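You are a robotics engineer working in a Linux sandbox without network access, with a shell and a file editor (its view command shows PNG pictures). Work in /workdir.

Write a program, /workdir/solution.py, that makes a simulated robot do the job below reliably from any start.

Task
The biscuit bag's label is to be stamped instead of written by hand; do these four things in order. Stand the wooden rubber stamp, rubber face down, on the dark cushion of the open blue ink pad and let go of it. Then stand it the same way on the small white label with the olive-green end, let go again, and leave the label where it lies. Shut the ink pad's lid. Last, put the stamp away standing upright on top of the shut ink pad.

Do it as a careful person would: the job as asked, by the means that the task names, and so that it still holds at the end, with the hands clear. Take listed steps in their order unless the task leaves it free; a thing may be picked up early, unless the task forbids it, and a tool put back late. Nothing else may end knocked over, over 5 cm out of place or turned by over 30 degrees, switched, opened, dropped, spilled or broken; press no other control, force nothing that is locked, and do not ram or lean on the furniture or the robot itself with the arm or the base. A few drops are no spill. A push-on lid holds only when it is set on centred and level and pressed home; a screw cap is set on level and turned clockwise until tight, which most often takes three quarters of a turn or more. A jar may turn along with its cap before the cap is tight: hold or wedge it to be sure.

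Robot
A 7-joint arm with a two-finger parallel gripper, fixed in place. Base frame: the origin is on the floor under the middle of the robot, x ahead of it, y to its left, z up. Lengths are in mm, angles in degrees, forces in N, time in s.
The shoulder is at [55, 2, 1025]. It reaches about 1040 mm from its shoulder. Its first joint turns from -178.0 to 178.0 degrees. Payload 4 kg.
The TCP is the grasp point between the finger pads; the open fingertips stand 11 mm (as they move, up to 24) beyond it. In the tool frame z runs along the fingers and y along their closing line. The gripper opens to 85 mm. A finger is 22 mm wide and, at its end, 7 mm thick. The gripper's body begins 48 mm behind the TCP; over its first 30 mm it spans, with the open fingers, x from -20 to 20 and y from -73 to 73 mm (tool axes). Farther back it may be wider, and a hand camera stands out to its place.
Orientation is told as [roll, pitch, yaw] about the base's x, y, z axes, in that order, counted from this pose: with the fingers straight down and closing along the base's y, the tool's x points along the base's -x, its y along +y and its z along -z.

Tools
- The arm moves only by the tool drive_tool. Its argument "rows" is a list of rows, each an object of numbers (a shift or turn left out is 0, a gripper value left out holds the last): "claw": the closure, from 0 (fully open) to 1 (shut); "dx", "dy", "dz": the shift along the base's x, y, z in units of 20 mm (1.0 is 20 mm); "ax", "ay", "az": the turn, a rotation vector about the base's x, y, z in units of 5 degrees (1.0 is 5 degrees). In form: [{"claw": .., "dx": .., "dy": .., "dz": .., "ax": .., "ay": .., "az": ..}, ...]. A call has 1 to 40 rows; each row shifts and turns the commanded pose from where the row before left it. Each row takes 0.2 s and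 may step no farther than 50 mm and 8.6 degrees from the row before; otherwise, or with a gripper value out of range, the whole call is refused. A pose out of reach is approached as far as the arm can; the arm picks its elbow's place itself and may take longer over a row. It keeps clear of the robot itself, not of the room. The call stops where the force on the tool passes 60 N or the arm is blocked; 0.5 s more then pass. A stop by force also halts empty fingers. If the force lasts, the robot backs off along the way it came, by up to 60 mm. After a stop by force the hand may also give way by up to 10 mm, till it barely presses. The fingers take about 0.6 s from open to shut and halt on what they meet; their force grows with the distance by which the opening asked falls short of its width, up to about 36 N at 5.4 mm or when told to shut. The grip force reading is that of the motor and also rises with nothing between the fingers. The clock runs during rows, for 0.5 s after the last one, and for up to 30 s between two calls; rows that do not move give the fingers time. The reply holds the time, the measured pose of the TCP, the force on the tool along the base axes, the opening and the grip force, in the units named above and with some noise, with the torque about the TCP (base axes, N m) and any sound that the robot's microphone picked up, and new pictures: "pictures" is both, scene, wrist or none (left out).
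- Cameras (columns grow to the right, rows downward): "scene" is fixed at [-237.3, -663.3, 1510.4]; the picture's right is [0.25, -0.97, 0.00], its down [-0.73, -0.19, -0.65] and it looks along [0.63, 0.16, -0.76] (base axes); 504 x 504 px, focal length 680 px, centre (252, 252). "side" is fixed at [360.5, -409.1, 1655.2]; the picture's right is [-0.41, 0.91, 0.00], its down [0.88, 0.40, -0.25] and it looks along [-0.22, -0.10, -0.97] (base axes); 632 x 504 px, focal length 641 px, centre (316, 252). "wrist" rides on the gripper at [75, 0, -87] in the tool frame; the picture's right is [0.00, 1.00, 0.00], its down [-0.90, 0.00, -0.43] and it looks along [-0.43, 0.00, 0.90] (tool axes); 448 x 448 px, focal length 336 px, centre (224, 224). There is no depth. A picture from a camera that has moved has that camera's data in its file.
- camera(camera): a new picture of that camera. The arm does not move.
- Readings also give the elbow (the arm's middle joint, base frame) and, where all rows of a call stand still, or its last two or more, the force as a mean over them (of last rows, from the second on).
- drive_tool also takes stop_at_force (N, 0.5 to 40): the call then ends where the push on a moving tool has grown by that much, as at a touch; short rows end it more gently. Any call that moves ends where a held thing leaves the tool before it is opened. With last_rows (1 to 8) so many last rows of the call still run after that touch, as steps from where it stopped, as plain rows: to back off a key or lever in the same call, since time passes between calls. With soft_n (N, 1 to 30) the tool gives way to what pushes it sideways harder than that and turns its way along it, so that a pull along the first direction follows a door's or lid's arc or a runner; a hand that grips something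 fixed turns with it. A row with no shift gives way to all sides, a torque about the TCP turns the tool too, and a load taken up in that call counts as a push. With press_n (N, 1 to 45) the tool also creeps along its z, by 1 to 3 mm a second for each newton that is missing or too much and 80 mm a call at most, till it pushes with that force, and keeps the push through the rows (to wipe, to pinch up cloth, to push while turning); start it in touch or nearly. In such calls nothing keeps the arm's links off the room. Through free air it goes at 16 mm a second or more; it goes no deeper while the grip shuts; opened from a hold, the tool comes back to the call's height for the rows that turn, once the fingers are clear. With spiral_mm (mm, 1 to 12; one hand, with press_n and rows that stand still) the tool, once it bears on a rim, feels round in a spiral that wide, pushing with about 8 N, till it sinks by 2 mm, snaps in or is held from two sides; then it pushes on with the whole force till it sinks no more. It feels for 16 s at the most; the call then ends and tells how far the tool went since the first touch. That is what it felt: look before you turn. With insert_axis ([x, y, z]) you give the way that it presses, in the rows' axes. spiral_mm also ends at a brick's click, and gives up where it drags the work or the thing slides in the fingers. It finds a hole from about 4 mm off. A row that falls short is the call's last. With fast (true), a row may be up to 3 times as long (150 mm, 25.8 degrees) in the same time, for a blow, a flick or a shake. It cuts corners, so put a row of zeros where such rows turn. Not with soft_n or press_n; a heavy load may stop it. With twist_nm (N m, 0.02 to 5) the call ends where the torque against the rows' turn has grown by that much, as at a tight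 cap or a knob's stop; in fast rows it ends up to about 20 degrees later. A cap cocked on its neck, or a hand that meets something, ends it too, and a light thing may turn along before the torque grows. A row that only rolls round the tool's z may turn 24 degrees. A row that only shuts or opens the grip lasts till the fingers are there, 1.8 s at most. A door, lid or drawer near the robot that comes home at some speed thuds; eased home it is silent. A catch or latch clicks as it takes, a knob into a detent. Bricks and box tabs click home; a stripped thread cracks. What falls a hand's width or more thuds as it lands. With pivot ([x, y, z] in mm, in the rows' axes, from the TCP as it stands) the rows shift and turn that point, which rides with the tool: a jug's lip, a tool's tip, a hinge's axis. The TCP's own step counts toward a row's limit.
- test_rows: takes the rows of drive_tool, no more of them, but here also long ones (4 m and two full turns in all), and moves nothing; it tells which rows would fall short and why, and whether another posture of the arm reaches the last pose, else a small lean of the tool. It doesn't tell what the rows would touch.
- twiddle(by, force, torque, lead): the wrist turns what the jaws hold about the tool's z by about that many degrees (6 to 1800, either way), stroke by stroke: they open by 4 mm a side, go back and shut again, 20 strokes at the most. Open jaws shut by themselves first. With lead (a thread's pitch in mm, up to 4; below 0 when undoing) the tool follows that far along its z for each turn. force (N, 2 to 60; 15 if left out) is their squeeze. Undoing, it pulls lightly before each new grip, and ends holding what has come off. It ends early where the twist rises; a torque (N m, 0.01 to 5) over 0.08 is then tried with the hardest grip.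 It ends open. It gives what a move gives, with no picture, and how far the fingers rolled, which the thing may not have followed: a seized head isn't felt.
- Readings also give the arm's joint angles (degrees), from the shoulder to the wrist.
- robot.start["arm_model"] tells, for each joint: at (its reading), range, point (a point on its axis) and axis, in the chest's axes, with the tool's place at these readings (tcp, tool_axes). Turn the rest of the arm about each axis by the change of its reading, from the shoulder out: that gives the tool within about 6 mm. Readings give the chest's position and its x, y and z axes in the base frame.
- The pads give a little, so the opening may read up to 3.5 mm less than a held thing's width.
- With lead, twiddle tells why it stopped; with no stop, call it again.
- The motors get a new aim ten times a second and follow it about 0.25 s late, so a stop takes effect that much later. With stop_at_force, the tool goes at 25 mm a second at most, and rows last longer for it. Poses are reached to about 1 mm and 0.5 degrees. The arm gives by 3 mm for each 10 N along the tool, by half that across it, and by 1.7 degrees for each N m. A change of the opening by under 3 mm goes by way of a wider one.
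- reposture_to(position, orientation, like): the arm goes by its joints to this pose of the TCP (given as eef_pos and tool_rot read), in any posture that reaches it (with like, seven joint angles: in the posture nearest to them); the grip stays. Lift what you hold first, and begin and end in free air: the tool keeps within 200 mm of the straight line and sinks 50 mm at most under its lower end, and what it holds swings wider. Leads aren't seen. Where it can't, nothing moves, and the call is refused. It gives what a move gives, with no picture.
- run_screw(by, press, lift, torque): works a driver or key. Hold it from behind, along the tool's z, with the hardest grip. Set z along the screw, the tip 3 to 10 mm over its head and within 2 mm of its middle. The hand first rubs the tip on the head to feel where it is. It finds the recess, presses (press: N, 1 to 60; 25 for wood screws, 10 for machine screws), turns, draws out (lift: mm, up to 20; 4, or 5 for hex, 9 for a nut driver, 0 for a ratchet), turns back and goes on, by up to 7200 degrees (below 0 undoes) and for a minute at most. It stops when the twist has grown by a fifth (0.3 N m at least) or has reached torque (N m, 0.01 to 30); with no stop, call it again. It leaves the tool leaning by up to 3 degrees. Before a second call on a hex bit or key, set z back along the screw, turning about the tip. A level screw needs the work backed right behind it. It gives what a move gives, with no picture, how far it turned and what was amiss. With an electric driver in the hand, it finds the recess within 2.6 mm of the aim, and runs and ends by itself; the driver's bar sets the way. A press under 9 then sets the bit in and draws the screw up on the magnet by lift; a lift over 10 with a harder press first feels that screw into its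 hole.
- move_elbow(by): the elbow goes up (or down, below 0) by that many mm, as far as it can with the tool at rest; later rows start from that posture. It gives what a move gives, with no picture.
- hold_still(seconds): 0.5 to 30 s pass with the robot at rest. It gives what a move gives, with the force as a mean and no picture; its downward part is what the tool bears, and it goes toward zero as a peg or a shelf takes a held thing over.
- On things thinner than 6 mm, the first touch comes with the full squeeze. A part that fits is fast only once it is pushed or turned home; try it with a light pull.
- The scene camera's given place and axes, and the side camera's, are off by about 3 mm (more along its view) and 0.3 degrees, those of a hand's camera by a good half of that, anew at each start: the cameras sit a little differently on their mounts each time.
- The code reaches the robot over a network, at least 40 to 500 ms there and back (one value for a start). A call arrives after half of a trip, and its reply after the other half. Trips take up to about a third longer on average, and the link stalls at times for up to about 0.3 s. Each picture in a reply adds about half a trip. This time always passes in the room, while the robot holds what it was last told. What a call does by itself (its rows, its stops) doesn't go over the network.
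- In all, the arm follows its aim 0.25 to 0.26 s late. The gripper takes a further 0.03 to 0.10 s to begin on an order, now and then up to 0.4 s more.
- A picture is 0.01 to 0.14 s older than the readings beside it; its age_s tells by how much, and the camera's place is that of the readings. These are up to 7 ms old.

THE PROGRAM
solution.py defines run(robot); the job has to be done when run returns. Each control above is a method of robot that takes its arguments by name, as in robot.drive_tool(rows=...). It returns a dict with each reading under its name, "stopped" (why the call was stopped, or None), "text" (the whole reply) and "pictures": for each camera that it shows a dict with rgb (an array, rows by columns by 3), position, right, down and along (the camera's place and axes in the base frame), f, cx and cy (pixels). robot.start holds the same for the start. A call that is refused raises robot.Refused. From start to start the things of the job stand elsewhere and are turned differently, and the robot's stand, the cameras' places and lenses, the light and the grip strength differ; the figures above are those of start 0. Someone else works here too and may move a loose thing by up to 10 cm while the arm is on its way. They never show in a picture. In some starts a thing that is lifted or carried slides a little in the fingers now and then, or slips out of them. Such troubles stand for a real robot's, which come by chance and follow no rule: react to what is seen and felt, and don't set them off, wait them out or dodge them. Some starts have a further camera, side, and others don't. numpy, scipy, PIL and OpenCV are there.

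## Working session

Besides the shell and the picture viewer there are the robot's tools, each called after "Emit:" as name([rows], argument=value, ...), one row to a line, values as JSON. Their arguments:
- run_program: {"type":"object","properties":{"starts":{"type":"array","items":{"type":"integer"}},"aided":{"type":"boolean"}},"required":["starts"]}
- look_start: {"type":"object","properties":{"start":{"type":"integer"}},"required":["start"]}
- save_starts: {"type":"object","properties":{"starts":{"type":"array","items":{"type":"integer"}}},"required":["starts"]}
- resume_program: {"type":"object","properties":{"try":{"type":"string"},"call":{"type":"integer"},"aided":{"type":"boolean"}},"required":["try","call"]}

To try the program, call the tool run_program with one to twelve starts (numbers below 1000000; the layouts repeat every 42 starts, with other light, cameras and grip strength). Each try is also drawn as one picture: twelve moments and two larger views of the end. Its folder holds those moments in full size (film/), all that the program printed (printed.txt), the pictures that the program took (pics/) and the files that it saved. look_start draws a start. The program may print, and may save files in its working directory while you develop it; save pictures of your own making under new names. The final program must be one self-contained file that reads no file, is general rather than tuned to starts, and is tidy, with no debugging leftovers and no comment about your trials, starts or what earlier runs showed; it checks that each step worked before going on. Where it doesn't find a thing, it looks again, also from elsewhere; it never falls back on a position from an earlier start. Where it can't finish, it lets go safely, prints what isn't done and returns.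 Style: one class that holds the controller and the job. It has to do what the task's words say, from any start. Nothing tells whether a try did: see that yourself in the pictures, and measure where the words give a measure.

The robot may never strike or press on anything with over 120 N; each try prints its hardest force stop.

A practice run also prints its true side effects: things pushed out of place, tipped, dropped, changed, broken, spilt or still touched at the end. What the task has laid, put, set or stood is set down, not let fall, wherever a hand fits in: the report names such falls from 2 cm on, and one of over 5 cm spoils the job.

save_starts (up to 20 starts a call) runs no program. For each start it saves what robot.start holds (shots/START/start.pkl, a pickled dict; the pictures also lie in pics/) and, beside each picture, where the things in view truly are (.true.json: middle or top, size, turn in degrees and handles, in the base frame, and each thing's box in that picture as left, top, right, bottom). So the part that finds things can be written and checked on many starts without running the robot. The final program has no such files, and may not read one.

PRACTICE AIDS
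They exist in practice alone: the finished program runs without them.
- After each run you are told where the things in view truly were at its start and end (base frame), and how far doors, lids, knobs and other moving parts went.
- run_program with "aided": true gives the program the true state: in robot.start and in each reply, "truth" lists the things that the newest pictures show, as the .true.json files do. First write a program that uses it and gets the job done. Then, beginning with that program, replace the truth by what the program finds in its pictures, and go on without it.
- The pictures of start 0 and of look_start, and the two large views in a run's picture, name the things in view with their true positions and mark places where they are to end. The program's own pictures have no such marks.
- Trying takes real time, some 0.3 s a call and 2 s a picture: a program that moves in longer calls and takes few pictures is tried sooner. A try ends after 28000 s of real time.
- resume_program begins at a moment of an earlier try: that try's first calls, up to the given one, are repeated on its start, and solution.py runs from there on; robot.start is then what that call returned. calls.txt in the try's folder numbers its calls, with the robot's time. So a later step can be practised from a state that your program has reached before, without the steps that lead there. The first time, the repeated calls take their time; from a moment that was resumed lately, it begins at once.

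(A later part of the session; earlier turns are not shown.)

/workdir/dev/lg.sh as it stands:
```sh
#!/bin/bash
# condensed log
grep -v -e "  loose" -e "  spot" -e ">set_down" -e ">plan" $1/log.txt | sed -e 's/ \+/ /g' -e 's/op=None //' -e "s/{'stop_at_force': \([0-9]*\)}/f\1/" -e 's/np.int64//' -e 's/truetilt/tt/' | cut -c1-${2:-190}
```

```bash
cd /workdir; sed -n 860,1300p dev/main.py
```

```text
            return None
        marks = np.c_[path // len(offsets) / count, offsets[path % len(offsets)]]
        marks[1:-1] = (marks[:-2] + 2 * marks[1:-1] + marks[2:]) / 4
        steps = np.diff(marks, axis=0)
        pace, spin = (14, 5) if carrying else (28, 7)
        rows = np.r_[0, np.cumsum(np.maximum(
            np.linalg.norm(steps[:, :1] * way + steps[:, 1:], axis=1) / pace,
            steps[:, 0] * angle / spin) + 1e-6)]
        speeds = np.r_[0.3, 0.65, np.ones(max(int(np.ceil(rows[-1])) - 1, 0)), 0.65, 0.3]
        ticks = np.cumsum(speeds) / speeds.sum() * rows[-1]
        marks = np.array([np.interp(ticks, rows, column) for column in marks.T]).T
        poses = poses_at(marks[:, 0])
        poses[:, :3, 3] += marks[:, 1:]
        return poses

    def drive(self, poses, opening=None, picture=False, **options):
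        """Run through the poses and come to rest. Gives the reason if the arm was stopped."""
        chain = [self.command, *poses, poses[-1]]
        rows = [dict(zip(("dx", "dy", "dz", "ax", "ay", "az"),
                         map(float, np.r_[(b - a)[:3, 3] / 20, turn_between(a, b) / 5])))
                for a, b in zip(chain, chain[1:])]
        if opening is not None:
            rows[0]["claw"] = 1 - opening / FULL_OPENING
        stopped = None
        while rows and not stopped:
            batch, rows = rows[:40], rows[40:]
            shown = {"pictures": "wrist"} if picture and not rows else {}
            reply = self.robot.drive_tool(rows=batch, **options, **shown)
            self.take_in(reply)
            stopped = reply["stopped"]
        astray = np.linalg.norm(self.tool_pose()[:3, 3] - chain[-1][:3, 3]) > 4
        self.command = self.tool_pose() if stopped or astray else chain[-1]
        if picture and (stopped or rows):
            self.take_in(self.robot.camera(camera="wrist"))
        return stopped

    def grip(self, opening):
        self.drive([self.command] * 2, opening)

    def arrived(self, goal):
        return (np.linalg.norm(self.tool_pose()[:3, 3] - goal[:3, 3]) < 5
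                and np.linalg.norm(turn_between(self.tool_pose(), goal)) < 4)

    def travel(self, goal, opening=None):
        """Go to the goal through free space and take a hand picture there."""
        carrying = self.held is not None
        body = self.hand_points(self.reading["width"])
        if carrying:
            body = np.vstack([body, moved(self.held, self.stamp_points(12))])
        else:
            self.raise_elbow()
            if abs(opening - self.reading["width"]) > 10:
                body = np.vstack([body, self.hand_points(opening)])
        for _ in range(2):
            poses = self.route(goal, body, carrying)
            if poses is None:
                return False
            self.drive(poses, opening, picture=True)
            if carrying and not self.holding():
                return False
            if self.arrived(goal):
                return True
        return False

    def raise_elbow(self):
        """Keep the arm's links high above the things on the table."""
        if self.reading["elbow"][2] < self.shoulder[2] + 150:
            self.take_in(self.robot.move_elbow(by=200))

    def holding(self):
        if self.held is not None and abs(self.reading["width"] - GRIPPED) > 9:
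            print("The stamp has left the fingers.")
            self.stamp, self.held = self.tool_pose() @ self.held, None
            self.stamp[2, 3] = self.table
        return self.held is not None

    def back_off(self, picture=True):
        """Draw the open hand back along its fingers."""
        self.drive(self.straight(self.command @ shift(-STAND_OFF * UP), 12), picture=picture)

    # ------------------------------------------------------- moving the stamp

    def seat(self, target):
        """The pose of the stamp standing squarely on the cushion, the label or the lid."""
        if target == "label":
            return self.label
        top = CUSHION[2] if target == "cushion" else HINGE[2] + LID_THICKNESS
        return self.pad @ shift(top * UP)

    @staticmethod
    def skew_cost(target, skew):
        """A cost for the stamp standing turned from square."""
        skew = np.abs(wrap(skew, 180))
        return np.minimum(skew / 7, 4 + skew / 20) if target == "label" else (skew / 32) ** 2

    def stands_on(self, target):
        offset = moved(np.linalg.inv(self.seat(target)), self.stamp[:3, 3])
        allowed = (7, 7, 8) if target == "label" else (17, 13, 8)
        return self.stamp[2, 2] > 0.985 and (np.abs(offset) < allowed).all()

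    @staticmethod
    def grasp_poses(attitudes, knob, depth):
        """Tool poses with the middle of the knob this far beyond the grasp point."""
        poses = np.array(attitudes)
        poses[..., :3, 3] = knob - depth * poses[..., :3, 2]
        return poses

    def grasp_cost(self, poses):
        """How hard it is to come and go at these poses with the fingers open."""
        body = self.hand_points(OPENING)
        lean = np.linalg.norm(poses[..., :2, 2], axis=-1)
        return (np.maximum(self.strain(poses), self.strain(shift(2 * HOVER * UP) @ poses))
                + self.crowding(poses, body, 30, ("stamp", "table"))
                + self.crowding(poses @ shift(-STAND_OFF * UP), body, 30, ("stamp",)) / 2
                + np.where(moved(poses, body)[..., 2].min(-1) < self.table + 2, np.inf, 0)
                + lean ** 2 + 6 * poses[..., 2, 1] ** 2)

    def plan_transfer(self, target):
        """The grasp on the standing stamp and its skew on the target. On the cushion the skew
        is chosen so that the next move, to the label, is an easy one too."""
        def survey(seat):
            poses = self.grasp_poses(self.attitudes, moved(seat, KNOB), 1)
            return SimpleNamespace(poses=poses, cost=self.grasp_cost(poses),
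                                   roll=self.roll_of(poses), yaw=bearing(seat[:3, 0]))

        def links(source, sink, change):
            """The cost of each grasp when the stamp is turned by so much on its way."""
            later = (np.arange(len(HEADINGS)) + round(change / HEADING_STEP)) % len(HEADINGS)
            return source.cost + sink.cost[later] + ((sink.roll[later] - source.roll) / 130) ** 2

        source, sink = survey(self.stamp), survey(self.seat(target))
        source.cost += self.effort(source.poses)
        onward = np.zeros(len(HEADINGS))
        if target == "cushion":
            label = survey(self.label)
            onward = [min(self.skew_cost("label", last)
                          + links(sink, label, label.yaw + last - sink.yaw - skew).min()
                          for last in HEADINGS) for skew in HEADINGS]
        cost = np.array([links(source, sink, sink.yaw + skew - source.yaw)
                         + self.skew_cost(target, skew) + min(later, 30)
                         for skew, later in zip(HEADINGS, onward)])
        if not np.isfinite(cost.min()):
            return None
        skew, heading, lean = np.unravel_index(cost.argmin(), cost.shape)
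        return SimpleNamespace(attitude=source.poses[heading, lean], depth=1, skew=HEADINGS[skew])

    def plan_raising(self):
        """A slanting grasp on the fallen stamp, after which the hand can hold it upright."""
        axis = bearing(self.stamp[:3, 2])
        attitudes = [turn(z=axis + heading + aside) @ turn(y=-pitch) @ DOWNWARD
                     for heading in (0, 180) for aside in (-20, -10, 0, 10, 20)
                     for pitch in range(-60, 61, 10)]
        seat = self.free_spot()
        seats = np.array([seat @ turn(z=yaw) for yaw in range(0, 360, 30)])
        plans = []
        for depth in (8, 13):
            poses = self.grasp_poses(attitudes, moved(self.stamp, KNOB), depth)
            square = 20 * (poses[:, :3, 1] @ self.stamp[:3, 2]) ** 2 + depth / 10
            for pose, cost in zip(poses, self.grasp_cost(poses) + square):
                if np.isfinite(cost):
                    cost += self.grasp_cost(seats @ np.linalg.inv(self.stamp) @ pose).min()
                    plans.append((cost, SimpleNamespace(attitude=pose, depth=depth, skew=0)))
        cost, plan = min(plans, key=lambda entry: entry[0], default=(np.inf, None))
        return plan if np.isfinite(cost) else None

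    def free_spot(self):
        """A pose on the bare table near the stamp, away from its edge and from all things."""
        here = (self.stamp if self.held is None else self.command)[:3, 3]
        spots = np.array([shift((here[0] + x, here[1] + y, self.table))
                          for x, y in grid(*[range(-160, 161, 20)] * 2)])
        places = spots[:, :3, 3]
        cost = (self.crowding(spots, np.vstack([ring(45, 12), ring(70, 90)]), 40, ("stamp", "table"))
                + np.linalg.norm((places - here)[:, :2], axis=1) / 100 + self.edge_cost(places)
                + 50 * (np.linalg.norm(places - self.label[:3, 3], axis=1) < 75)
                + np.maximum(np.linalg.norm((places - self.shoulder)[:, :2], axis=1) - 680, 0) / 50)
        return spots[cost.argmin()]

    def pick(self, plan):
        """Take the stamp by its knob and lift it. Gives up if the stamp is not where it was."""
        def grasp():
            return self.grasp_poses(plan.attitude, moved(self.stamp, KNOB), plan.depth)

        def still_there():
            before = self.stamp
            return (self.see("stamp") and np.linalg.norm(moved(self.stamp - before, KNOB)) < 15
                    and self.stamp[:3, 2] @ before[:3, 2] > 0.9)

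        if not (self.travel(grasp() @ shift(-STAND_OFF * UP), OPENING) and still_there()):
            return False
        stopped = self.drive(self.straight(grasp(), 6), picture=True, stop_at_force=6)
        if stopped or not still_there():
            self.back_off()
            return False
        error = (grasp() - self.tool_pose())[:3, 3]
        self.drive(self.straight(shift(error) @ self.command, 4), stop_at_force=6)
        self.grip(GRIPPED + 7)
        self.grip(0)
        if abs(self.reading["width"] - GRIPPED) > 4:
            self.grip(OPENING)
            self.back_off()
            return False
        lift = HOVER if self.stamp[2, 2] > 0.9 else 3 * HOVER
        self.held = self.gripped = np.linalg.inv(self.tool_pose()) @ self.stamp
        self.stamp = None
        self.drive(self.straight(shift(lift * UP) @ self.command, 5), picture=True)
        if not self.holding():
            return False
        self.see_held()
        aside = np.clip(moved(self.held, KNOB)[1], -4, 4)  # in truth the fingers centre the knob
        self.squint += aside
        self.held = self.gripped = shift((0, -aside, 0)) @ self.held
        return True

    def setting_pose(self, seat, target, skew):
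        """The tool pose that stands the held stamp on the seat, as near the skew as is easy."""
        skews = skew + HEADINGS
        poses = np.array([seat @ turn(z=angle) for angle in skews]) @ np.linalg.inv(self.held)
        cost = self.grasp_cost(poses) + self.effort(poses)
        if target:
            cost += self.skew_cost(target, skews) + np.abs(wrap(skews - skew)) / 8
        return poses[cost.argmin()] if np.isfinite(cost.min()) else None

    def peeking_pose(self, goal, seat):
        """A pose near the goal from which the hand camera sees the seat past the held stamp."""
        offsets = grid(range(-75, 76, 15), range(-75, 76, 15), (35, 50))
        poses = np.array([shift(offset) @ goal for offset in offsets])
        eye = SimpleNamespace(**vars(self.views["wrist"]))
        eye.origin, eye.axes = self.eye[:3, 3], self.eye[:3, :3].T
        hidden = grown(self.silhouette(eye, self.stamp_parts(self.held, eye)), 12) | eye.robot
        spots = moved(seat, grid(np.linspace(-28, 28, 8), (-13, 0, 13), [0]))
        pixels = self.project(eye, moved(np.linalg.inv(poses), spots))
        blind = ndimage.map_coordinates(hidden.astype(np.uint8), pixels.T[::-1], order=0, cval=1)
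        body = np.vstack([self.hand_points(GRIPPED), moved(self.held, self.stamp_points(12))])
        cost = (12 * blind.mean(0) + self.strain(poses) + self.crowding(poses, body, 25)
                + np.linalg.norm(offsets, axis=1) / 50 + self.edge_cost(poses[:, :3, 3])
                + np.linalg.norm((poses - self.command)[:, :3, 3], axis=1) / 100)
        return poses[cost.argmin()]

    def place(self, target, skew):
        """Carry the stamp over, looking at it and at the target on the way, and set it down."""
        thing = "label" if target == "label" else "pad"
        sighted = False
        for _ in range(ATTEMPTS):
            seat = self.seat(target)
            goal = self.setting_pose(seat, target, skew)
            if goal is None:
                return False
            foot = np.linalg.inv(seat) @ self.tool_pose() @ self.held
            if sighted and np.hypot(*foot[:2, 3]) < 6 and foot[2, 3] < HOVER + 8 and foot[2, 2] > 0.98:
                return self.set_down(goal)
            if not self.travel(shift(HOVER * UP) @ goal if sighted else self.peeking_pose(goal, seat)):
                return False
            self.see_held()
            if self.see(thing):
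                sighted = np.linalg.norm((self.seat(target) - seat)[:3, 3]) < 15
            elif self.has_moved(thing):
                sighted = False
            elif not sighted:
                return False
        return False

    def set_down(self, goal):
        """Lower the stamp until it bears, let go and draw back."""
        stopped = self.drive(self.straight(shift(-18 * UP) @ goal, 2.5), stop_at_force=4)
        if not self.holding():
            return False
        if not stopped:
            self.drive(self.straight(shift(HOVER * UP) @ goal, 5))
            return False
        self.stamp, self.held = self.tool_pose() @ self.held, None
        self.grip(OPENING)
        self.back_off()
        return True

    def put_down(self, seats):
        """Stand the held stamp on the first of these seats that works."""
        for seat in seats:
            goal = self.setting_pose(seat, None, 0) if self.holding() else None
            for _ in range(2):
                if goal is not None and self.travel(shift(HOVER * UP) @ goal):
                    self.see_held()
                    goal = self.setting_pose(seat, None, 0)
                    if goal is not None and self.arrived(shift(HOVER * UP) @ goal):
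                        break
                else:
                    goal = None
            if goal is not None and self.set_down(goal):
                return

    def transfer(self, target):
        """One attempt to stand the stamp on the target. Tells whether it is seen standing there."""
        standing = self.stamp[2, 2] > 0.9
        plan = self.plan_transfer(target) if standing else self.plan_raising()
        if plan is None:
            for place in (self.stamp, self.seat(target)):
                self.look_round(place[:3, 3])
            plan = self.plan_transfer(target) if standing else self.plan_raising()
        if plan is None:
            raise RuntimeError(f"there is no clear way to bring the stamp to the {target}")
        origin = self.stamp
        placed = self.pick(plan) and standing and self.place(target, plan.skew)
        if self.holding():
            self.put_down(([origin] if standing else []) + [self.free_spot()])
        if self.holding():
            raise RuntimeError("there is no place to set the stamp down")
        if self.reading["width"] < OPENING - 10:
            self.back_off()
        if not (placed and self.see("stamp")):
            self.find("stamp", fresh=True)
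        if placed and self.stands_on(target):
            if target == "label":  # the stamp covers it, so a label in sight has been missed
                return not (self.see("label") or self.has_moved("label")) or self.stands_on(target)
            self.see("pad")
            return self.stands_on(target)
        thing = "label" if target == "label" else "pad"
        if thing == "pad" or np.linalg.norm((self.stamp - self.label)[:2, 3]) > 60:
            self.find(thing, fresh=True)
        return False

    # ------------------------------------------------------------------ the lid

    def lid_arcs(self, attitudes, angles):
        """For each attitude, the poses at which the shut fingers bear on the lid's outside."""
        tip, reach = np.array([0.0, 0.0, 24.0]), 54.0
        fingers = np.vstack([filled(box, 4) for box in self.hand_boxes(0)[:8]]) - tip
        poses = np.repeat(attitudes[:, None], len(angles), 1)
        hooks = np.zeros(poses.shape[:2])
        for i, angle in enumerate(angles):
            lid = self.pad_boxes(self.pad, angle)[2][0]
            local = fingers @ np.swapaxes(lid[:3, :3].T @ attitudes[:, :3, :3], 1, 2)
            over = (np.abs(local[..., 0]) < PAD[0] + 3) & (local[..., 1] > reach - LID_LENGTH - 1)
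            hooks[:, i] = -np.where(over, local[..., 2], 0).min(1)
            places = np.c_[np.zeros(len(poses)), np.full(len(poses), -reach),
                           LID_THICKNESS + hooks[:, i]]
            poses[:, i, :3, 3] = moved(lid, places) - attitudes[:, :3, :3] @ tip
        return poses, hooks

    def push_lid(self):
        """One attempt to lead the lid round its hinge with the fingertips and press it home."""
        def arcs(attitudes):
            angles = np.linspace(self.lid + 12, 0, int(self.lid / 5) + 4)
            poses, hooks = self.lid_arcs(attitudes, angles)
            away = -self.pad_boxes(self.pad, angles[0])[2][0][:3, 1] * 40 if self.lid > 60 else 40 * UP
            return np.concatenate([shift(away) @ poses[:, :1], poses], 1), hooks

        attitudes = self.attitudes[:, [side == 0 for _, side in LEANS]].reshape(-1, 4, 4)
        poses, hooks = arcs(attitudes)
        cost = (self.strain(poses).max(1) + self.effort(poses[:, 0]) + (hooks.max(1) / 14) ** 2
                + self.crowding(poses[:, ::3], self.hand_points(0), 30, ("pad", "table")).max(1)
                + 2 * np.linalg.norm(attitudes[:, :2, 2], axis=1) ** 2)
        if not np.isfinite(cost.min()):
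            self.look_round(self.pad[:3, 3])
            return
        before = self.pad
        if not self.travel(poses[cost.argmin(), 0], 0):
            return
        if self.see("pad", shown=0.25) and np.abs(self.pad - before)[:3].max() > 10:
            return
        arc = arcs(attitudes[cost.argmin(), None])[0][0]
        path = [*self.straight(arc[1], 6), *arc[2:],
                *(shift(-depth * UP) @ arc[-1] for depth in np.arange(1.5, 9, 1.5))]
        stopped = self.drive(path, stop_at_force=8)
        if stopped and np.linalg.norm((self.tool_pose() - arc[-1])[:3, 3]) < 8:
            self.lid = 0.0
        self.drive(self.straight(shift(15 * UP) @ self.command, 8))
        self.back_off(picture=False)

    # ------------------------------------------------------------------ the job

    def look_round(self, point):
        """Look at a place from several sides, to tell free space from clutter's shadows."""
        outward = unit(point - self.shoulder)[:2]
        for slant in (0.4 * outward, 0.4 * outward[::-1] * [1, -1], 0.4 * outward[::-1] * [-1, 1]):
            self.look_at(point, 340, slant)

    def take_stock(self):
        for thing in ("pad", "label", "stamp"):
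            self.find(thing)
        self.open_map()
        if self.clearance(moved(self.label, ring(75, 75))).min() < 15:
            self.look_round(self.label[:3, 3])

    def ink_stamp(self):
        if not any(self.transfer("cushion") for _ in range(ATTEMPTS)):
            raise RuntimeError("the stamp would not stand on the cushion")

    def stamp_label(self):
        for _ in range(ATTEMPTS):
            if self.transfer("label"):
                return
            if not self.stands_on("cushion"):  # it has stood elsewhere and lost ink
                self.ink_stamp()
        raise RuntimeError("the stamp would not stand on the label")

    def shut_lid(self):
        self.find("pad", fresh=True)
        for _ in range(ATTEMPTS):
            self.push_lid()
            self.find("pad", fresh=True)
            if self.lid < 6:
                self.lid = 0.0
                return
        raise RuntimeError("the lid would not shut")

    def put_away(self):
        if not any(self.transfer("lid") for _ in range(ATTEMPTS)):
            raise RuntimeError("the stamp would not stand on the lid")

    def withdraw(self):
        """Lower and let go of what is still held, and take the hand well clear."""
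        if self.holding():
            self.drive(self.straight(shift(-(MAP_HEIGHT + 50) * UP) @ self.command, 4),
                       stop_at_force=4)
            self.held = None
            self.grip(OPENING)
            self.back_off(picture=False)
        self.drive(self.straight(self.command @ shift(-STAND_OFF * UP), 15))

    def run(self):
        steps = [(self.take_stock, "find the ink pad, the label and the stamp"),
                 (self.ink_stamp, "stand the stamp on the cushion"),
                 (self.stamp_label, "stand the stamp on the label"),
                 (self.shut_lid, "shut the lid"),
                 (self.put_away, "stand the stamp on the shut ink pad")]
        try:
            while steps:
                steps[0][0]()
                print(f"Done: {steps.pop(0)[1]}.")
        except (RuntimeError, self.robot.Refused) as trouble:
            print(f"Stopped: {trouble}. Not done: {'; '.join(name for _, name in steps)}.")
        self.withdraw()


def run(robot):
    StampJob(robot).run()
```

```bash
cd /workdir; cat dev/harness.py; cat dev/rp.py; cat dev/mapview.py; cat dev/ev.py
```

```text
# ---------------- dev harness
import time as _time, pickle as _pickle, traceback as _tb, functools as _ft
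class Logged(StampJob):
    def __init__(self, robot):
        self.logf = open("log.txt", "w"); self.truth = {}; self.depth = 0; self.npic = 0; self.dump = []; self.was_free = False; self.t0 = _time.process_time()
        super().__init__(robot)
    def log(self, *a):
        print(f"{self.reading.get('clock',0):6.1f} p{self.npic:<3d}" + " " * self.depth, *a, file=self.logf, flush=True)
    def take_in(self, reply):
        for t in reply.get("truth") or []:
            o = self.truth.get(t["name"])
            if o and "centre" in t and "biscuit" not in t["name"] and "tart" not in t["name"] and (t["name"] != "rubber stamp" or (self.held is None and self.stamp is not None and self.was_free)):
                if np.linalg.norm(np.subtract(o["centre"], t["centre"])) > 4 and t["name"] != "ink pad lid" or abs(o.get("now", 0) - t.get("now", 0)) > 2: self.log("!!! MOVED", t["name"], o["centre"], "->", t["centre"], t.get("now", ""))
            if t["name"] == "rubber stamp": self.was_free = self.held is None
            self.truth[t["name"]] = t
        super().take_in(reply)
        if reply.get("pictures"):
            self.npic += 1
            pics = {n: {**p, "rgb": None} for n, p in reply["pictures"].items()}
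            self.dump.append(dict(reading={k: v for k, v in self.reading.items() if k not in ("pictures", "truth", "text")}, pics=pics, truth=dict(self.truth), fresh=[t["name"] for t in reply.get("truth") or []],
                 state={k: getattr(self, k) for k in "pad lid label stamp held gripped squint table table_measured".split()}))
    def err(self, thing, pose):
        name = {"pad": "ink pad", "stamp": "rubber stamp", "label": "sticky label"}[thing]
        s = f"{np.round(pose[:3,3],1)} yaw {bearing(pose[:3,0]):.1f} tilt {np.degrees(np.arccos(min(pose[2,2],1))):.1f}"
        t = self.truth.get(name)
        if t and "centre" in t:
            c = moved(pose, np.array([0, 0, {"pad": 7, "stamp": 39, "label": 2}[thing]], float))
            s += f" ERR {np.round(c - t['centre'],1)} {wrap(bearing(pose[:3,0]) - t['yaw'], 180):.1f} truetilt {t.get('tilt')}"
        return s
    def see(self, thing, shown=0.35):
        ok = super().see(thing, shown)
        self.log("see", thing, ok, self.err(thing, getattr(self, thing)) if ok else "", f"lid {self.lid:.0f}" if ok and thing == "pad" else "")
        return ok
    def spot(self, thing, cameras):
        r = super().spot(thing, cameras)
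        self.log("  spot", thing, cameras, [(round(float(f.score), 2), round(float(f.shown), 2), np.round(f.pose[:3, 3]).astype(int).tolist()) for f in r[:4]])
        return r
    def see_held(self):
        before = self.held; super().see_held(); ok = self.held is not before
        k = moved(self.held, KNOB)
        self.log("held", ok, self.err("stamp", self.tool_pose() @ self.held), "knob", np.round(k, 1))
        return ok
    def fit_loose(self, *a):
        r = super().fit_loose(*a); self.log(f"  loose {r[0]:.2f}"); return r
    def drive(self, poses, opening=None, picture=False, **options):
        r = super().drive(poses, opening, picture, **options)
        g = poses[-1]; t = self.tool_pose()
        self.log(f"drive n={len(poses)} op={opening} {options or ''} -> {np.round(t[:3,3],1)} z{np.round(t[:3,2],2)} roll {self.roll_of(t):.0f} off {np.linalg.norm((t-g)[:3,3]):.1f}/{np.linalg.norm(turn_between(t,g)):.1f} w={self.reading['width']} g={self.reading['grasp_force']} F={self.reading['wrist_force']} j={np.round(self.reading['joint angles']).astype(int).tolist()}", "STOP " + str(r)[8:60] if r else "")
        return r
    def route(self, *a):
        r = super().route(*a)
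        if r is None: self.log("NO ROUTE to", np.round(a[0][:3, 3]))
        return r
    def run(self):
        try:
            super().run()
        except Exception:
            _tb.print_exc(file=self.logf); print(_tb.format_exc()[-900:])
        self.log("cpu", round(_time.process_time() - self.t0))
        _pickle.dump(dict(dump=self.dump, model=self.robot.start["arm_model"]), open("dump.pkl", "wb"))
        if self.map is not None:
            np.savez_compressed("map.npz", solid=self.map.distance == 0, low=self.map.low, pad=self.pad, label=self.label)
def _wrapm(name):
    def m(self, *a, **k):
        if name == "raise_elbow" and self.reading["elbow"][2] > self.shoulder[2] + 150: return
        self.log(">" + name, *[x for x in a if isinstance(x, (str, int, float, np.integer))]); self.depth += 1
        t = _time.process_time()
        try:
            r = getattr(super(Logged, self), name)(*a, **k)
        finally:
            self.depth -= 1
        d = {k: (v if np.ndim(v) == 0 else np.round(v[:3, 2], 2)) for k, v in vars(r).items()} if isinstance(r, SimpleNamespace) else r if not isinstance(r, np.ndarray) else ""
        if r is not None or name.startswith("plan"): self.log("<" + name, d, f"{_time.process_time() - t:.1f}s")
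        return r
    setattr(Logged, name, m)
for _n in "find look_round plan_transfer plan_raising pick place set_down put_down raise_elbow has_moved transfer push_lid withdraw".split():
    if hasattr(StampJob, _n): _wrapm(_n)
def run(robot):
    Logged(robot).run()
import sys,json,pickle,types,glob,os
import numpy as np
from PIL import Image
exec(open('/workdir/dev/main.py').read())
def replay(r):
    """yield (job, entry) with views and state as they were when each picture came in"""
    P=pickle.load(open(r+'/dump.pkl','rb')); D=P['dump']
    files=sorted(glob.glob(r+'/pics/*.png')); k=0; j=None
    for n,d in enumerate(D):
        fs=files[k:k+len(d['pics'])]; k+=len(fs)
        def load(d=d,fs=fs):
            for f in fs:
                name=f.split('_')[-1][:-4]; d['pics'][name]['rgb']=np.array(Image.open(f).convert('RGB'))
            return {**d['reading'],'pictures':d['pics'],'arm_model':P['model']}
        if j is None: j=StampJob(types.SimpleNamespace(start=load()))
        def take(d=d,load=load):
            for a,v in d['state'].items(): setattr(j,a,v)
            j.take_in(load()); j.uncarved=[]
        d['n']=n+1; d['files']=fs
        yield j,d,take
def overlay(j,d,partsets,cam='wrist',pix=None):
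    im=(255*(d['pics'][cam]['rgb']/255)**0.65).astype(np.uint8); im=cv2.resize(im,None,fx=2,fy=2,interpolation=cv2.INTER_CUBIC)
    for parts,col in partsets:
        for p in parts: cv2.polylines(im,[cv2.convexHull(np.round((j.project(j.views[cam],p)+.5)*2-.5).astype(np.int32))],True,col,1)
    if pix is not None:
        for p in pix: cv2.circle(im,tuple(np.round((p+.5)*2-.5).astype(int).tolist()),1,(255,0,0),-1)
    return im
import sys,numpy as np,cv2,json,glob
ims=[]
for r in sys.argv[1:]:
    d=np.load(f'{r}/map.npz'); s=d['solid']; low=d['low']
    h=np.where(s.any(2), (s*np.arange(1,s.shape[2]+1)).max(2),0)
    im=cv2.applyColorMap((h*255/s.shape[2]).astype(np.uint8),cv2.COLORMAP_JET); im[h==0]=255
    im=cv2.resize(im,None,fx=3,fy=3,interpolation=cv2.INTER_NEAREST)
    def px(p): return (int((p[1]-low[1])/5*3+1),int((p[0]-low[0])/5*3+1))
    for n,(a,b) in (('pad',(55,35)),('label',(23,9))):
        P=d[n]; c=[px(P[:3,:3]@[x*a,y*b,0]+P[:3,3]) for x,y in ((1,1),(1,-1),(-1,-1),(-1,1))]
        cv2.polylines(im,[np.array(c)],True,(255,0,255),1)
    cv2.putText(im,r.split('/')[-1],(5,20),0,0.7,(0,0,0),2)
    o=np.full((600,600,3),200,np.uint8); im=im[:600,:600]; o[:im.shape[0],:im.shape[1]]=im; ims.append(o)
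while len(ims)%3 and len(ims)>3: ims.append(ims[0]*0)
cv2.imwrite('/workdir/dev/b.png',np.vstack([np.hstack(ims[i:i+3]) for i in range(0,len(ims),3)]))
import sys,re,pickle,numpy as np
for r in sys.argv[1:]:
    L=open(r+'/log.txt').read().splitlines()
    ev=[re.sub(r' +',' ',l)[:110] for l in L if ('MOVED' in l and 'ink pad' not in l) or 'False' in l and ('<' in l and 'has_moved' not in l or 'held' in l) or 'NO ROUTE' in l or 'None' in l and '<plan' in l or 'left' in l or 'raise_elbow' in l or '<has_moved True' in l or 'plan_raising' in l]
    D=pickle.load(open(r+'/dump.pkl','rb'))['dump']
    out=[]; prev=None; tr={}
    for d in D:
        if prev is not None and prev['state']['held'] is not None and d['state']['held'] is None and 'rubber stamp' in d['fresh']:
            s=d['truth']['rubber stamp']; c=np.array(s['centre'])
            n=min(('ink pad','sticky label'),key=lambda n:np.linalg.norm((c-d['truth'][n]['centre'])[:2])); t=d['truth'][n]
            a=np.radians(t['yaw']); e=(c-t['centre'])[:2]@np.array([[np.cos(a),-np.sin(a)],[np.sin(a),np.cos(a)]])
            out.append(f"{n.split()[1]}({e[0]:.0f},{e[1]:.0f},{(s['yaw']-t['yaw']+90)%180-90:.0f}°,t{s['tilt']})")
        prev=d
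    print(r.split('/')[-1],f"tab {D[-1]['state']['table']:.1f}",' '.join(out),L[-1].split()[-2:])
    for e in ev: print('    ',e)
```

```bash
cd /workdir; python dev/ev.py runs/010_*; python dev/mapview.py runs/010_start111 runs/010_start103; ls runs/010_start111 runs/010_start111/pics | head -40
```

```text
010_start100 tab 748.6 pad(1,1,0°,t0) label(-0,-1,4°,t4) pad(0,0,-10°,t0) ['cpu', '39']
      144.5 p29 >raise_elbow
010_start101 tab 747.1 pad(2,2,10°,t0) label(-1,-1,1°,t4) pad(-1,3,11°,t0) ['cpu', '33']
      33.2 p7 >raise_elbow
010_start102 tab 755.1 pad(1,-0,-10°,t0) pad(175,39,10°,t0) pad(-3,-2,-10°,t0) label(-2,1,4°,t4) pad(-0,-2,-10°,t0) ['cpu', '53']
      106.1 p18 drive n=30 op=None -> [ 530.9 -409.4 851.3] z[ 0.45 -0.01 -0.89] roll 21 off 111.2/5.1 w=0.0 g=23.5
      106.1 p18 <place False 0.9s
      119.3 p25 <transfer False 7.3s
010_start103 tab 751.3 pad(-0,2,-10°,t0) label(-2,-0,2°,t4) pad(-2,4,0°,t0) label(-1,4,0°,t4) pad(2,-3,0°,t0) ['cpu', '51']
      88.3 p23 <has_moved True 0.9s
      88.3 p23 <transfer False 6.7s
      145.0 p35 <has_moved True 0.9s
      162.1 p39 <has_moved True 0.9s
      176.9 p42 <has_moved True 0.7s
010_start104 tab 749.7 pad(-1,-1,-8°,t0) label(-1,-1,2°,t4) pad(-3,-1,10°,t0) ['cpu', '30']
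      28.2 p7 >raise_elbow
010_start107 tab 752.6 pad(-2,1,10°,t0) label(-2,-1,1°,t4) pad(1,1,-11°,t0) ['cpu', '28']
      29.3 p7 >raise_elbow
010_start108 tab 750.5 pad(0,1,-12°,t0) label(-1,3,-2°,t4) pad(0,-1,-1°,t0) ['cpu', '46']
      74.4 p16 <pick False 1.5s
      85.9 p22 <transfer False 7.0s
010_start110 tab 748.2 pad(-1,2,40°,t0) label(2,-3,4°,t4) pad(-0,1,-13°,t0) ['cpu', '34']
010_start111 tab 750.8 pad(1,-1,-2°,t0) pad(-2,-1,9°,t0) label(-1,-0,0°,t4) ['cpu', '70']
      65.8 p13 <plan_transfer None 1.5s
      84.1 p16 >raise_elbow
      130.6 p26 <place False 2.4s
      160.5 p34 <transfer False 13.0s
      160.5 p34 <plan_transfer None 1.2s
010_start112 tab 747.7 pad(-1,-3,-10°,t0) label(14,164,7°,t0) pad(1,0,-11°,t0) label(1,1,0°,t4) pad(1,3,-1°,t0) ['cpu', '47']
      90.1 p18 drive n=30 op=None -> [ 563.6 -450.2 846.8] z[ 0.39 -0.06 -0.92] roll 37 off 98.3/11.0 w=0.0 g=15.7 
      90.1 p18 <place False 1.0s
      100.8 p25 <transfer False 7.7s
runs/010_start111:
calls.txt
dump.pkl
film
film.png
log.txt
map.npz
pics
printed.txt
solution.py

runs/010_start111/pics:
000_scene.json
000_scene.png
000_side.json
000_side.png
000_wrist.json
000_wrist.png
001_wrist.json
001_wrist.png
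003_wrist.json
003_wrist.png
005_wrist.json
005_wrist.png
007_wrist.json
007_wrist.png
009_wrist.json
009_wrist.png
010_wrist.json
010_wrist.png
012_wrist.json
012_wrist.png
014_wrist.json
014_wrist.png
019_wrist.json
019_wrist.png
021_wrist.json
021_wrist.png
022_wrist.json
022_wrist.png
```

View /workdir/dev/b.png

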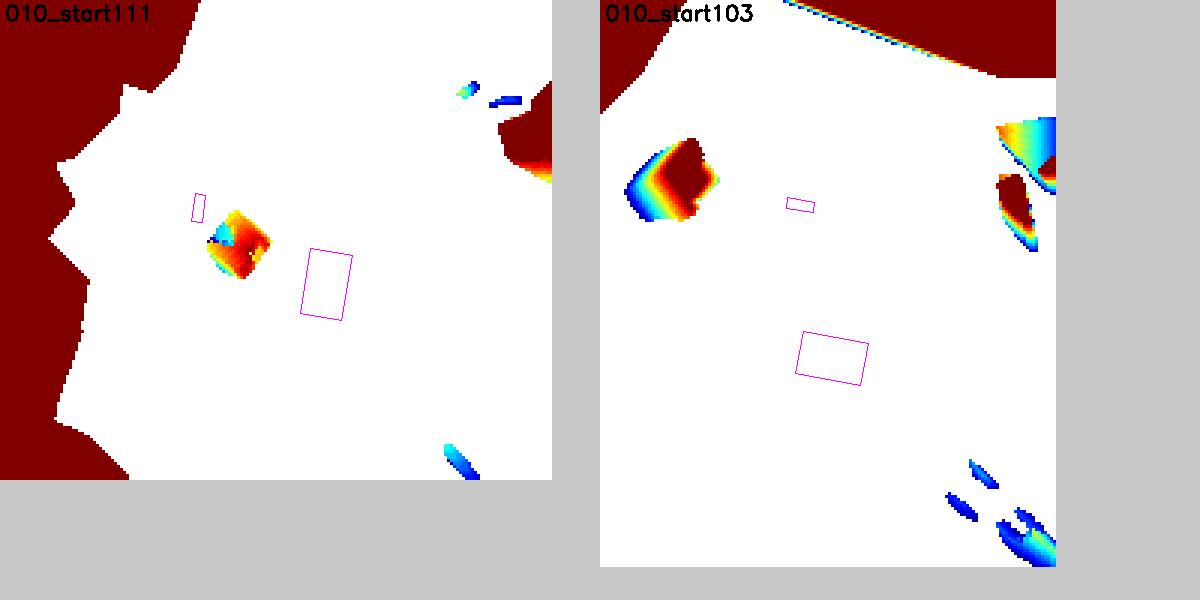

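```bash
cd /workdir; dev/lg.sh runs/010_start103 170 | sed -n 30,110p; ls runs/010_start111/film
```

```text
 48.7 p11 see pad True [ 325.1 -536.1 751.3] yaw -100.6 tilt 0.0 ERR [ 1.1 -1.1 1.3] 0.4 tt 0 lid 116
 52.0 p12 drive n=10 -> [ 325. -535.1 850.5] z[-0.01 -0.01 -1. ] roll -101 off 1.7/0.2 w=31.4 g=41.0 F=[0.5, -0.5, -0.3] j=[-64, 49, -2, 68, 2, 63, -102] 
 52.0 p12 held True [ 323.1 -535.4 791. ] yaw 69.9 tilt 0.3 ERR [-1.8 -0.5 4. ] 0.9 tt 1 knob [ 1.8 -0. -1.5]
 52.0 p12 see pad True [ 325.3 -536. 751.3] yaw -100.9 tilt 0.0 ERR [ 1.3 -1. 1.3] 0.1 tt 0 lid 116
 55.5 p12 drive n=18 f4 -> [ 324.6 -535.3 827.9] z[-0.01 -0.01 -1. ] roll -102 off 21.3/0.5 w=31.4 g=41.1 F=[-0.8, -0.8, 0.3] j=[-65, 50, -3, 69, 3, 60, -103] STOP in row
 56.9 p12 drive n=2 op=58.0 -> [ 325.6 -535.2 827.9] z[-0. -0.01 -1. ] roll -102 off 1.0/0.5 w=57.8 g=0.0 F=[0.1, -0.8, 0.0] j=[-65, 50, -3, 70, 3, 60, -103] 
 58.9 p13 drive n=6 -> [ 325. -534.8 887.8] z[-0. -0.01 -1. ] roll -102 off 0.3/0.5 w=57.8 g=0.2 F=[0.5, -0.9, -0.4] j=[-65, 46, -2, 66, 2, 67, -102] 
 58.9 p13 <set_down True 0.1s
 58.9 p13 <place True 1.8s
 58.9 p13 see stamp True [ 325.1 -536.2 765.4] yaw 70.2 tilt 1.5 ERR [ 0.1 -0.9 1.4] 1.2 tt 0 
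 58.9 p13 see pad True [ 324.6 -536.2 751.3] yaw -100.9 tilt 0.0 ERR [ 0.6 -1.2 1.3] 0.1 tt 0 lid 116
 58.9 p13 <transfer True 5.9s
 58.9 p13 >transfer label
 58.9 p13 <plan_transfer {'attitude': array([ 0., 0., -1.]), 'depth': 1, 'skew': (0)} 1.0s
 58.9 p13 >pick
 62.2 p14 drive n=4 op=58.0 -> [ 326.5 -535.1 887.5] z[ 0. -0. -1.] roll -107 off 0.7/0.1 w=57.8 g=0.0 F=[0.1, -0.3, 0.0] j=[-64, 47, -1, 65, 1, 68, -107] 
 62.2 p14 see stamp True [ 325. -536.3 765.4] yaw 70.1 tilt 1.6 ERR [ 0. -1. 1.4] 1.1 tt 0 
 66.1 p15 drive n=10 f6 -> [ 327.5 -534.8 826. ] z[ 0. 0. -1.] roll -107 off 2.0/0.1 w=57.8 g=0.1 F=[0.6, -0.5, -1.0] j=[-64, 51, -2, 69, 2, 60, -107] 
 66.1 p15 see stamp True [ 325.3 -535.8 765.6] yaw 69.7 tilt 0.9 ERR [-0.1 -0.5 1.6] 0.7 tt 0 
 67.9 p15 drive n=1 f6 -> [ 326.5 -536. 828.8] z[ 0. -0. -1.] roll -107 off 1.3/0.1 w=57.8 g=0.0 F=[0.6, 0.0, -0.9] j=[-64, 50, -2, 69, 2, 60, -107] 
 69.3 p15 drive n=2 op=38.0 -> [ 326.1 -535.8 828.6] z[ 0.01 -0. -1. ] roll -107 off 1.1/0.5 w=37.5 g=0.0 F=[-0.6, 0.4, -0.1] j=[-65, 50, -2, 70, 1, 60, -107] 
 70.7 p15 drive n=2 op=0 -> [ 326.1 -535.8 828.8] z[ 0.01 -0.01 -1. ] roll -107 off 1.1/0.6 w=30.5 g=40.7 F=[0.2, -0.6, -0.8] j=[-65, 50, -2, 70, 1, 60, -107] 
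 72.5 p16 drive n=5 -> [ 326.1 -536.6 853. ] z[ 0.01 -0.01 -1. ] roll -107 off 0.8/0.6 w=31.3 g=40.8 F=[0.7, 0.9, -0.5] j=[-65, 49, -2, 68, 1, 63, -107] 
 72.5 p16 held True [ 324.7 -536.7 791. ] yaw 69.8 tilt 0.4 ERR [-1.1 -0.8 3. ] 0.8 tt 0 knob [ 1.1 -0.1 1. ]
 72.5 p16 <pick True 1.5s
 72.5 p16 >place label 0
 78.2 p17 drive n=20 -> [ 99.2 -589.7 847.9] z[ 0.02 -0.01 -1. ] roll -73 off 0.8/0.5 w=30.8 g=40.2 F=[-1.0, -0.2, 0.0] j=[-90, 48, -6, 70, 3, 61, -75] 
 78.2 p17 held True [ 99.7 -590.1 785.4] yaw 79.6 tilt 0.9 ERR [-0.9 -0.2 2.4] -0.4 tt 1 knob [ 0.6 -0.3 1.5]
 78.2 p17 see label True [ 68.7 -590.9 751.3] yaw 80.8 tilt 0.0 ERR [-0.3 -0.9 1.3] 0.8 tt 0 
 80.8 p18 drive n=6 -> [ 69.4 -589.7 837.5] z[ 0.01 -0.01 -1. ] roll -70 off 0.7/0.3 w=31.2 g=40.8 F=[-0.5, -0.8, -0.8] j=[-92, 48, -5, 72, 4, 59, -72] 
 80.8 p18 held True [ 69.1 -590.3 775.3] yaw 80.9 tilt 0.1 ERR [ 0. -0.3 2.3] -0.1 tt 1 knob [ 0.6 -0.4 1.2]
 80.8 p18 see label False 
 80.8 p18 >has_moved label
 80.8 p20 <has_moved False 0.9s
 85.1 p20 drive n=17 f4 -> [ 68.9 -590.6 817.8] z[ 0.01 -0.01 -1. ] roll -70 off 22.3/0.2 w=30.8 g=40.9 F=[0.3, -0.1, -0.1] j=[-92, 50, -5, 73, 4, 57, -72] STOP in row 10
 86.5 p20 drive n=2 op=58.0 -> [ 68.9 -590.6 817.8] z[ 0.01 -0.01 -1. ] roll -70 off 0.0/0.0 w=58.0 g=0.1 F=[0.0, -0.2, -0.1] j=[-92, 50, -5, 73, 4, 57, -72] 
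 88.3 p21 drive n=5 -> [ 68.7 -589.7 879.1] z[ 0.01 -0.01 -1. ] roll -70 off 1.4/0.1 w=58.0 g=0.1 F=[-0.4, -0.4, 0.8] j=[-92, 46, -4, 69, 3, 64, -71] 
 88.3 p21 <set_down True 0.0s
 88.3 p21 <place True 2.7s
 88.3 p21 see stamp True [ 70.3 -589.8 751.4] yaw 82.5 tilt 3.2 ERR [ 1.4 0. -0.7] 0.5 tt 4 
 88.3 p21 see label False 
 88.3 p21 >has_moved label
 88.3 p23 <has_moved True 0.9s
 88.3 p23 <transfer False 6.7s
 88.3 p23 >transfer cushion
 88.3 p23 <plan_transfer {'attitude': array([ 0., 0., -1.]), 'depth': 1, 'skew': (180)} 1.3s
 88.3 p23 >pick
 93.0 p24 drive n=4 op=58.0 -> [ 71.2 -592.4 873.6] z[ 0.01 -0. -1. ] roll -72 off 1.2/0.4 w=58.0 g=0.1 F=[-0.9, -0.7, 0.1] j=[-91, 47, -4, 68, 2, 65, -73] 
 93.0 p24 see stamp True [ 70.3 -589.8 751.4] yaw 82.6 tilt 3.2 ERR [ 1.4 0.1 -0.7] 0.6 tt 4 
 96.9 p25 drive n=10 f6 -> [ 71.3 -591.7 814. ] z[ 0.01 -0. -1. ] roll -72 off 1.8/0.4 w=58.0 g=0.0 F=[-0.4, 0.4, 0.4] j=[-91, 51, -4, 72, 3, 58, -73] 
 96.9 p25 see stamp True [ 70. -589.5 751.7] yaw 82.7 tilt 3.2 ERR [ 1.6 0.4 -0.4] 0.7 tt 4 
 98.4 p25 drive n=1 f6 -> [ 71.4 -592.9 814.2] z[ 0.01 -0. -1. ] roll -72 off 2.2/0.5 w=58.0 g=0.1 F=[0.1, 0.2, 0.0] j=[-91, 51, -4, 71, 3, 58, -73] 
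 99.8 p25 drive n=2 op=38.0 -> [ 71.4 -592.9 814.2] z[ 0.01 -0. -1. ] roll -72 off 2.2/0.5 w=37.9 g=0.0 F=[-0.4, 0.3, -0.2] j=[-91, 51, -4, 71, 3, 58, -73] 
 101.2 p25 drive n=2 op=0 -> [ 71.4 -592.9 814.3] z[ 0.01 -0. -1. ] roll -72 off 2.3/0.5 w=30.7 g=40.8 F=[-0.1, -1.1, 0.1] j=[-91, 51, -4, 71, 3, 58, -73] 
 103.0 p26 drive n=5 -> [ 70.9 -592.7 837.7] z[ 0.01 -0. -1. ] roll -71 off 1.9/0.5 w=30.7 g=40.9 F=[0.2, 1.0, -0.5] j=[-91, 49, -4, 70, 3, 61, -73] 
 103.0 p26 held True [ 69.5 -588.9 776.8] yaw 82.8 tilt 4.3 ERR [0.4 0.1 0.6] 0.8 tt 4 knob [ 1.7 -0.2 0.1]
 103.0 p26 <pick True 1.2s
 103.0 p26 >place cushion 180
 109.2 p27 drive n=23 -> [ 342.3 -548.7 877.1] z[ 0.01 -0.08 -1. ] roll -102 off 2.4/0.5 w=30.7 g=40.9 F=[0.0, 0.1, -0.7] j=[-62, 47, -1, 67, 2, 62, -103] 
 109.2 p27 held True [ 339.9 -549.6 817.4] yaw 79.0 tilt 0.5 ERR [-0.4 0.3 2.4] 0.0 tt 1 knob [ 3.1 -0.3 -1.2]
 109.2 p27 see pad True [ 324.4 -535.7 751.3] yaw -101.0 tilt 0.0 ERR [ 0.4 -0.7 1.3] 0.0 tt 0 lid 117
 111.6 p28 drive n=6 -> [ 328.9 -533. 850.3] z[-0. -0.07 -1. ] roll -102 off 2.6/0.2 w=30.7 g=40.6 F=[1.1, -0.5, -0.2] j=[-62, 46, 0, 74, 3, 56, -103] 
 111.6 p28 held True [ 325.8 -533.8 790.8] yaw 79.1 tilt 0.3 ERR [-1.2 0. 2.8] 0.1 tt 0 knob [ 3.2 -0.3 -1.4]
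 111.6 p28 see pad True [ 325.1 -535.7 751.3] yaw -100.9 tilt 0.0 ERR [ 1.1 -0.7 1.3] 0.1 tt 0 lid 116
 115.2 p28 drive n=17 f4 -> [ 329.8 -533.4 826.2] z[ 0. -0.08 -1. ] roll -102 off 19.5/0.1 w=30.7 g=40.7 F=[0.2, 0.7, -0.1] j=[-63, 48, -1, 75, 4, 53, -104] STOP in row 1
 116.5 p28 drive n=2 op=58.0 -> [ 328.5 -533.1 826.2] z[ 0. -0.08 -1. ] roll -102 off 1.3/0.1 w=58.0 g=0.0 F=[0.8, 0.4, 0.5] j=[-63, 48, -1, 75, 4, 53, -104] 
 118.4 p29 drive n=5 -> [ 327.2 -528.4 886.2] z[ 0. -0.08 -1. ] roll -102 off 2.5/0.1 w=58.0 g=0.1 F=[-0.1, -0.6, 0.3] j=[-63, 43, -1, 73, 3, 60, -103] 
 118.4 p29 <set_down True 0.0s
 118.4 p29 <place True 1.5s
 118.4 p29 see stamp True [ 326.7 -535.1 765.4] yaw 79.3 tilt 1.6 ERR [-0.3 -0.8 1.4] 0.3 tt 0 
 118.4 p29 see pad True [ 324.7 -535.9 751.3] yaw -100.9 tilt 0.0 ERR [ 0.7 -0.9 1.3] 0.1 tt 0 lid 116
 118.4 p29 <transfer True 4.5s
 118.4 p29 >transfer label
 118.4 p29 <plan_transfer {'attitude': array([ 0.18, -0.1 , -0.98]), 'depth': 1, 'skew': (180)} 1.0s
 118.4 p29 >pick
 125.8 p30 drive n=24 op=58.0 -> [ 314.8 -527. 885.3] z[ 0.18 -0.1 -0.98] roll 37 off 2.9/0.4 w=58.0 g=0.1 F=[-0.3, 0.1, -0.3] j=[-90, 46, -40, 81, 27, 53, 17] 
 125.8 p30 see stamp True [ 328.9 -532.7 765.3] yaw 78.8 tilt 0.7 ERR [0.6 1.6 1.3] -0.2 tt 0 
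 129.5 p31 drive n=10 f6 -> [ 326.5 -531.6 827. ] z[ 0.17 -0.1 -0.98] roll 36 off 1.9/0.4 w=58.0 g=0.0 F=[-0.6, 0.1, -0.4] j=[-87, 50, -36, 83, 29, 46, 15] 
 129.5 p31 see stamp True [ 327.2 -532.4 765.3] yaw 79.7 tilt 0.7 ERR [-0.4 1.9 1.3] 0.7 tt 0 
 131.2 p31 drive n=1 f6 -> [ 327.5 -531.9 827.2] z[ 0.18 -0.1 -0.98] roll 36 off 1.9/0.4 w=58.0 g=0.2 F=[0.7, 0.5, -0.3] j=[-86, 50, -36, 82, 29, 46, 15] 
 132.6 p31 drive n=2 op=38.0 -> [ 327.4 -532. 828.4] z[ 0.18 -0.1 -0.98] roll 36 off 2.1/0.4 w=38.1 g=0.1 F=[0.6, 0.5, 0.5] j=[-86, 50, -36, 82, 29, 46, 15] 
00_0s.png
01_24s.png
02_59s.png
03_88s.png
04_116s.png
05_148s.png
06_202s.png
07_230s.png
08_269s.png
09_311s.png
10_369s.png
11_401s.png
```

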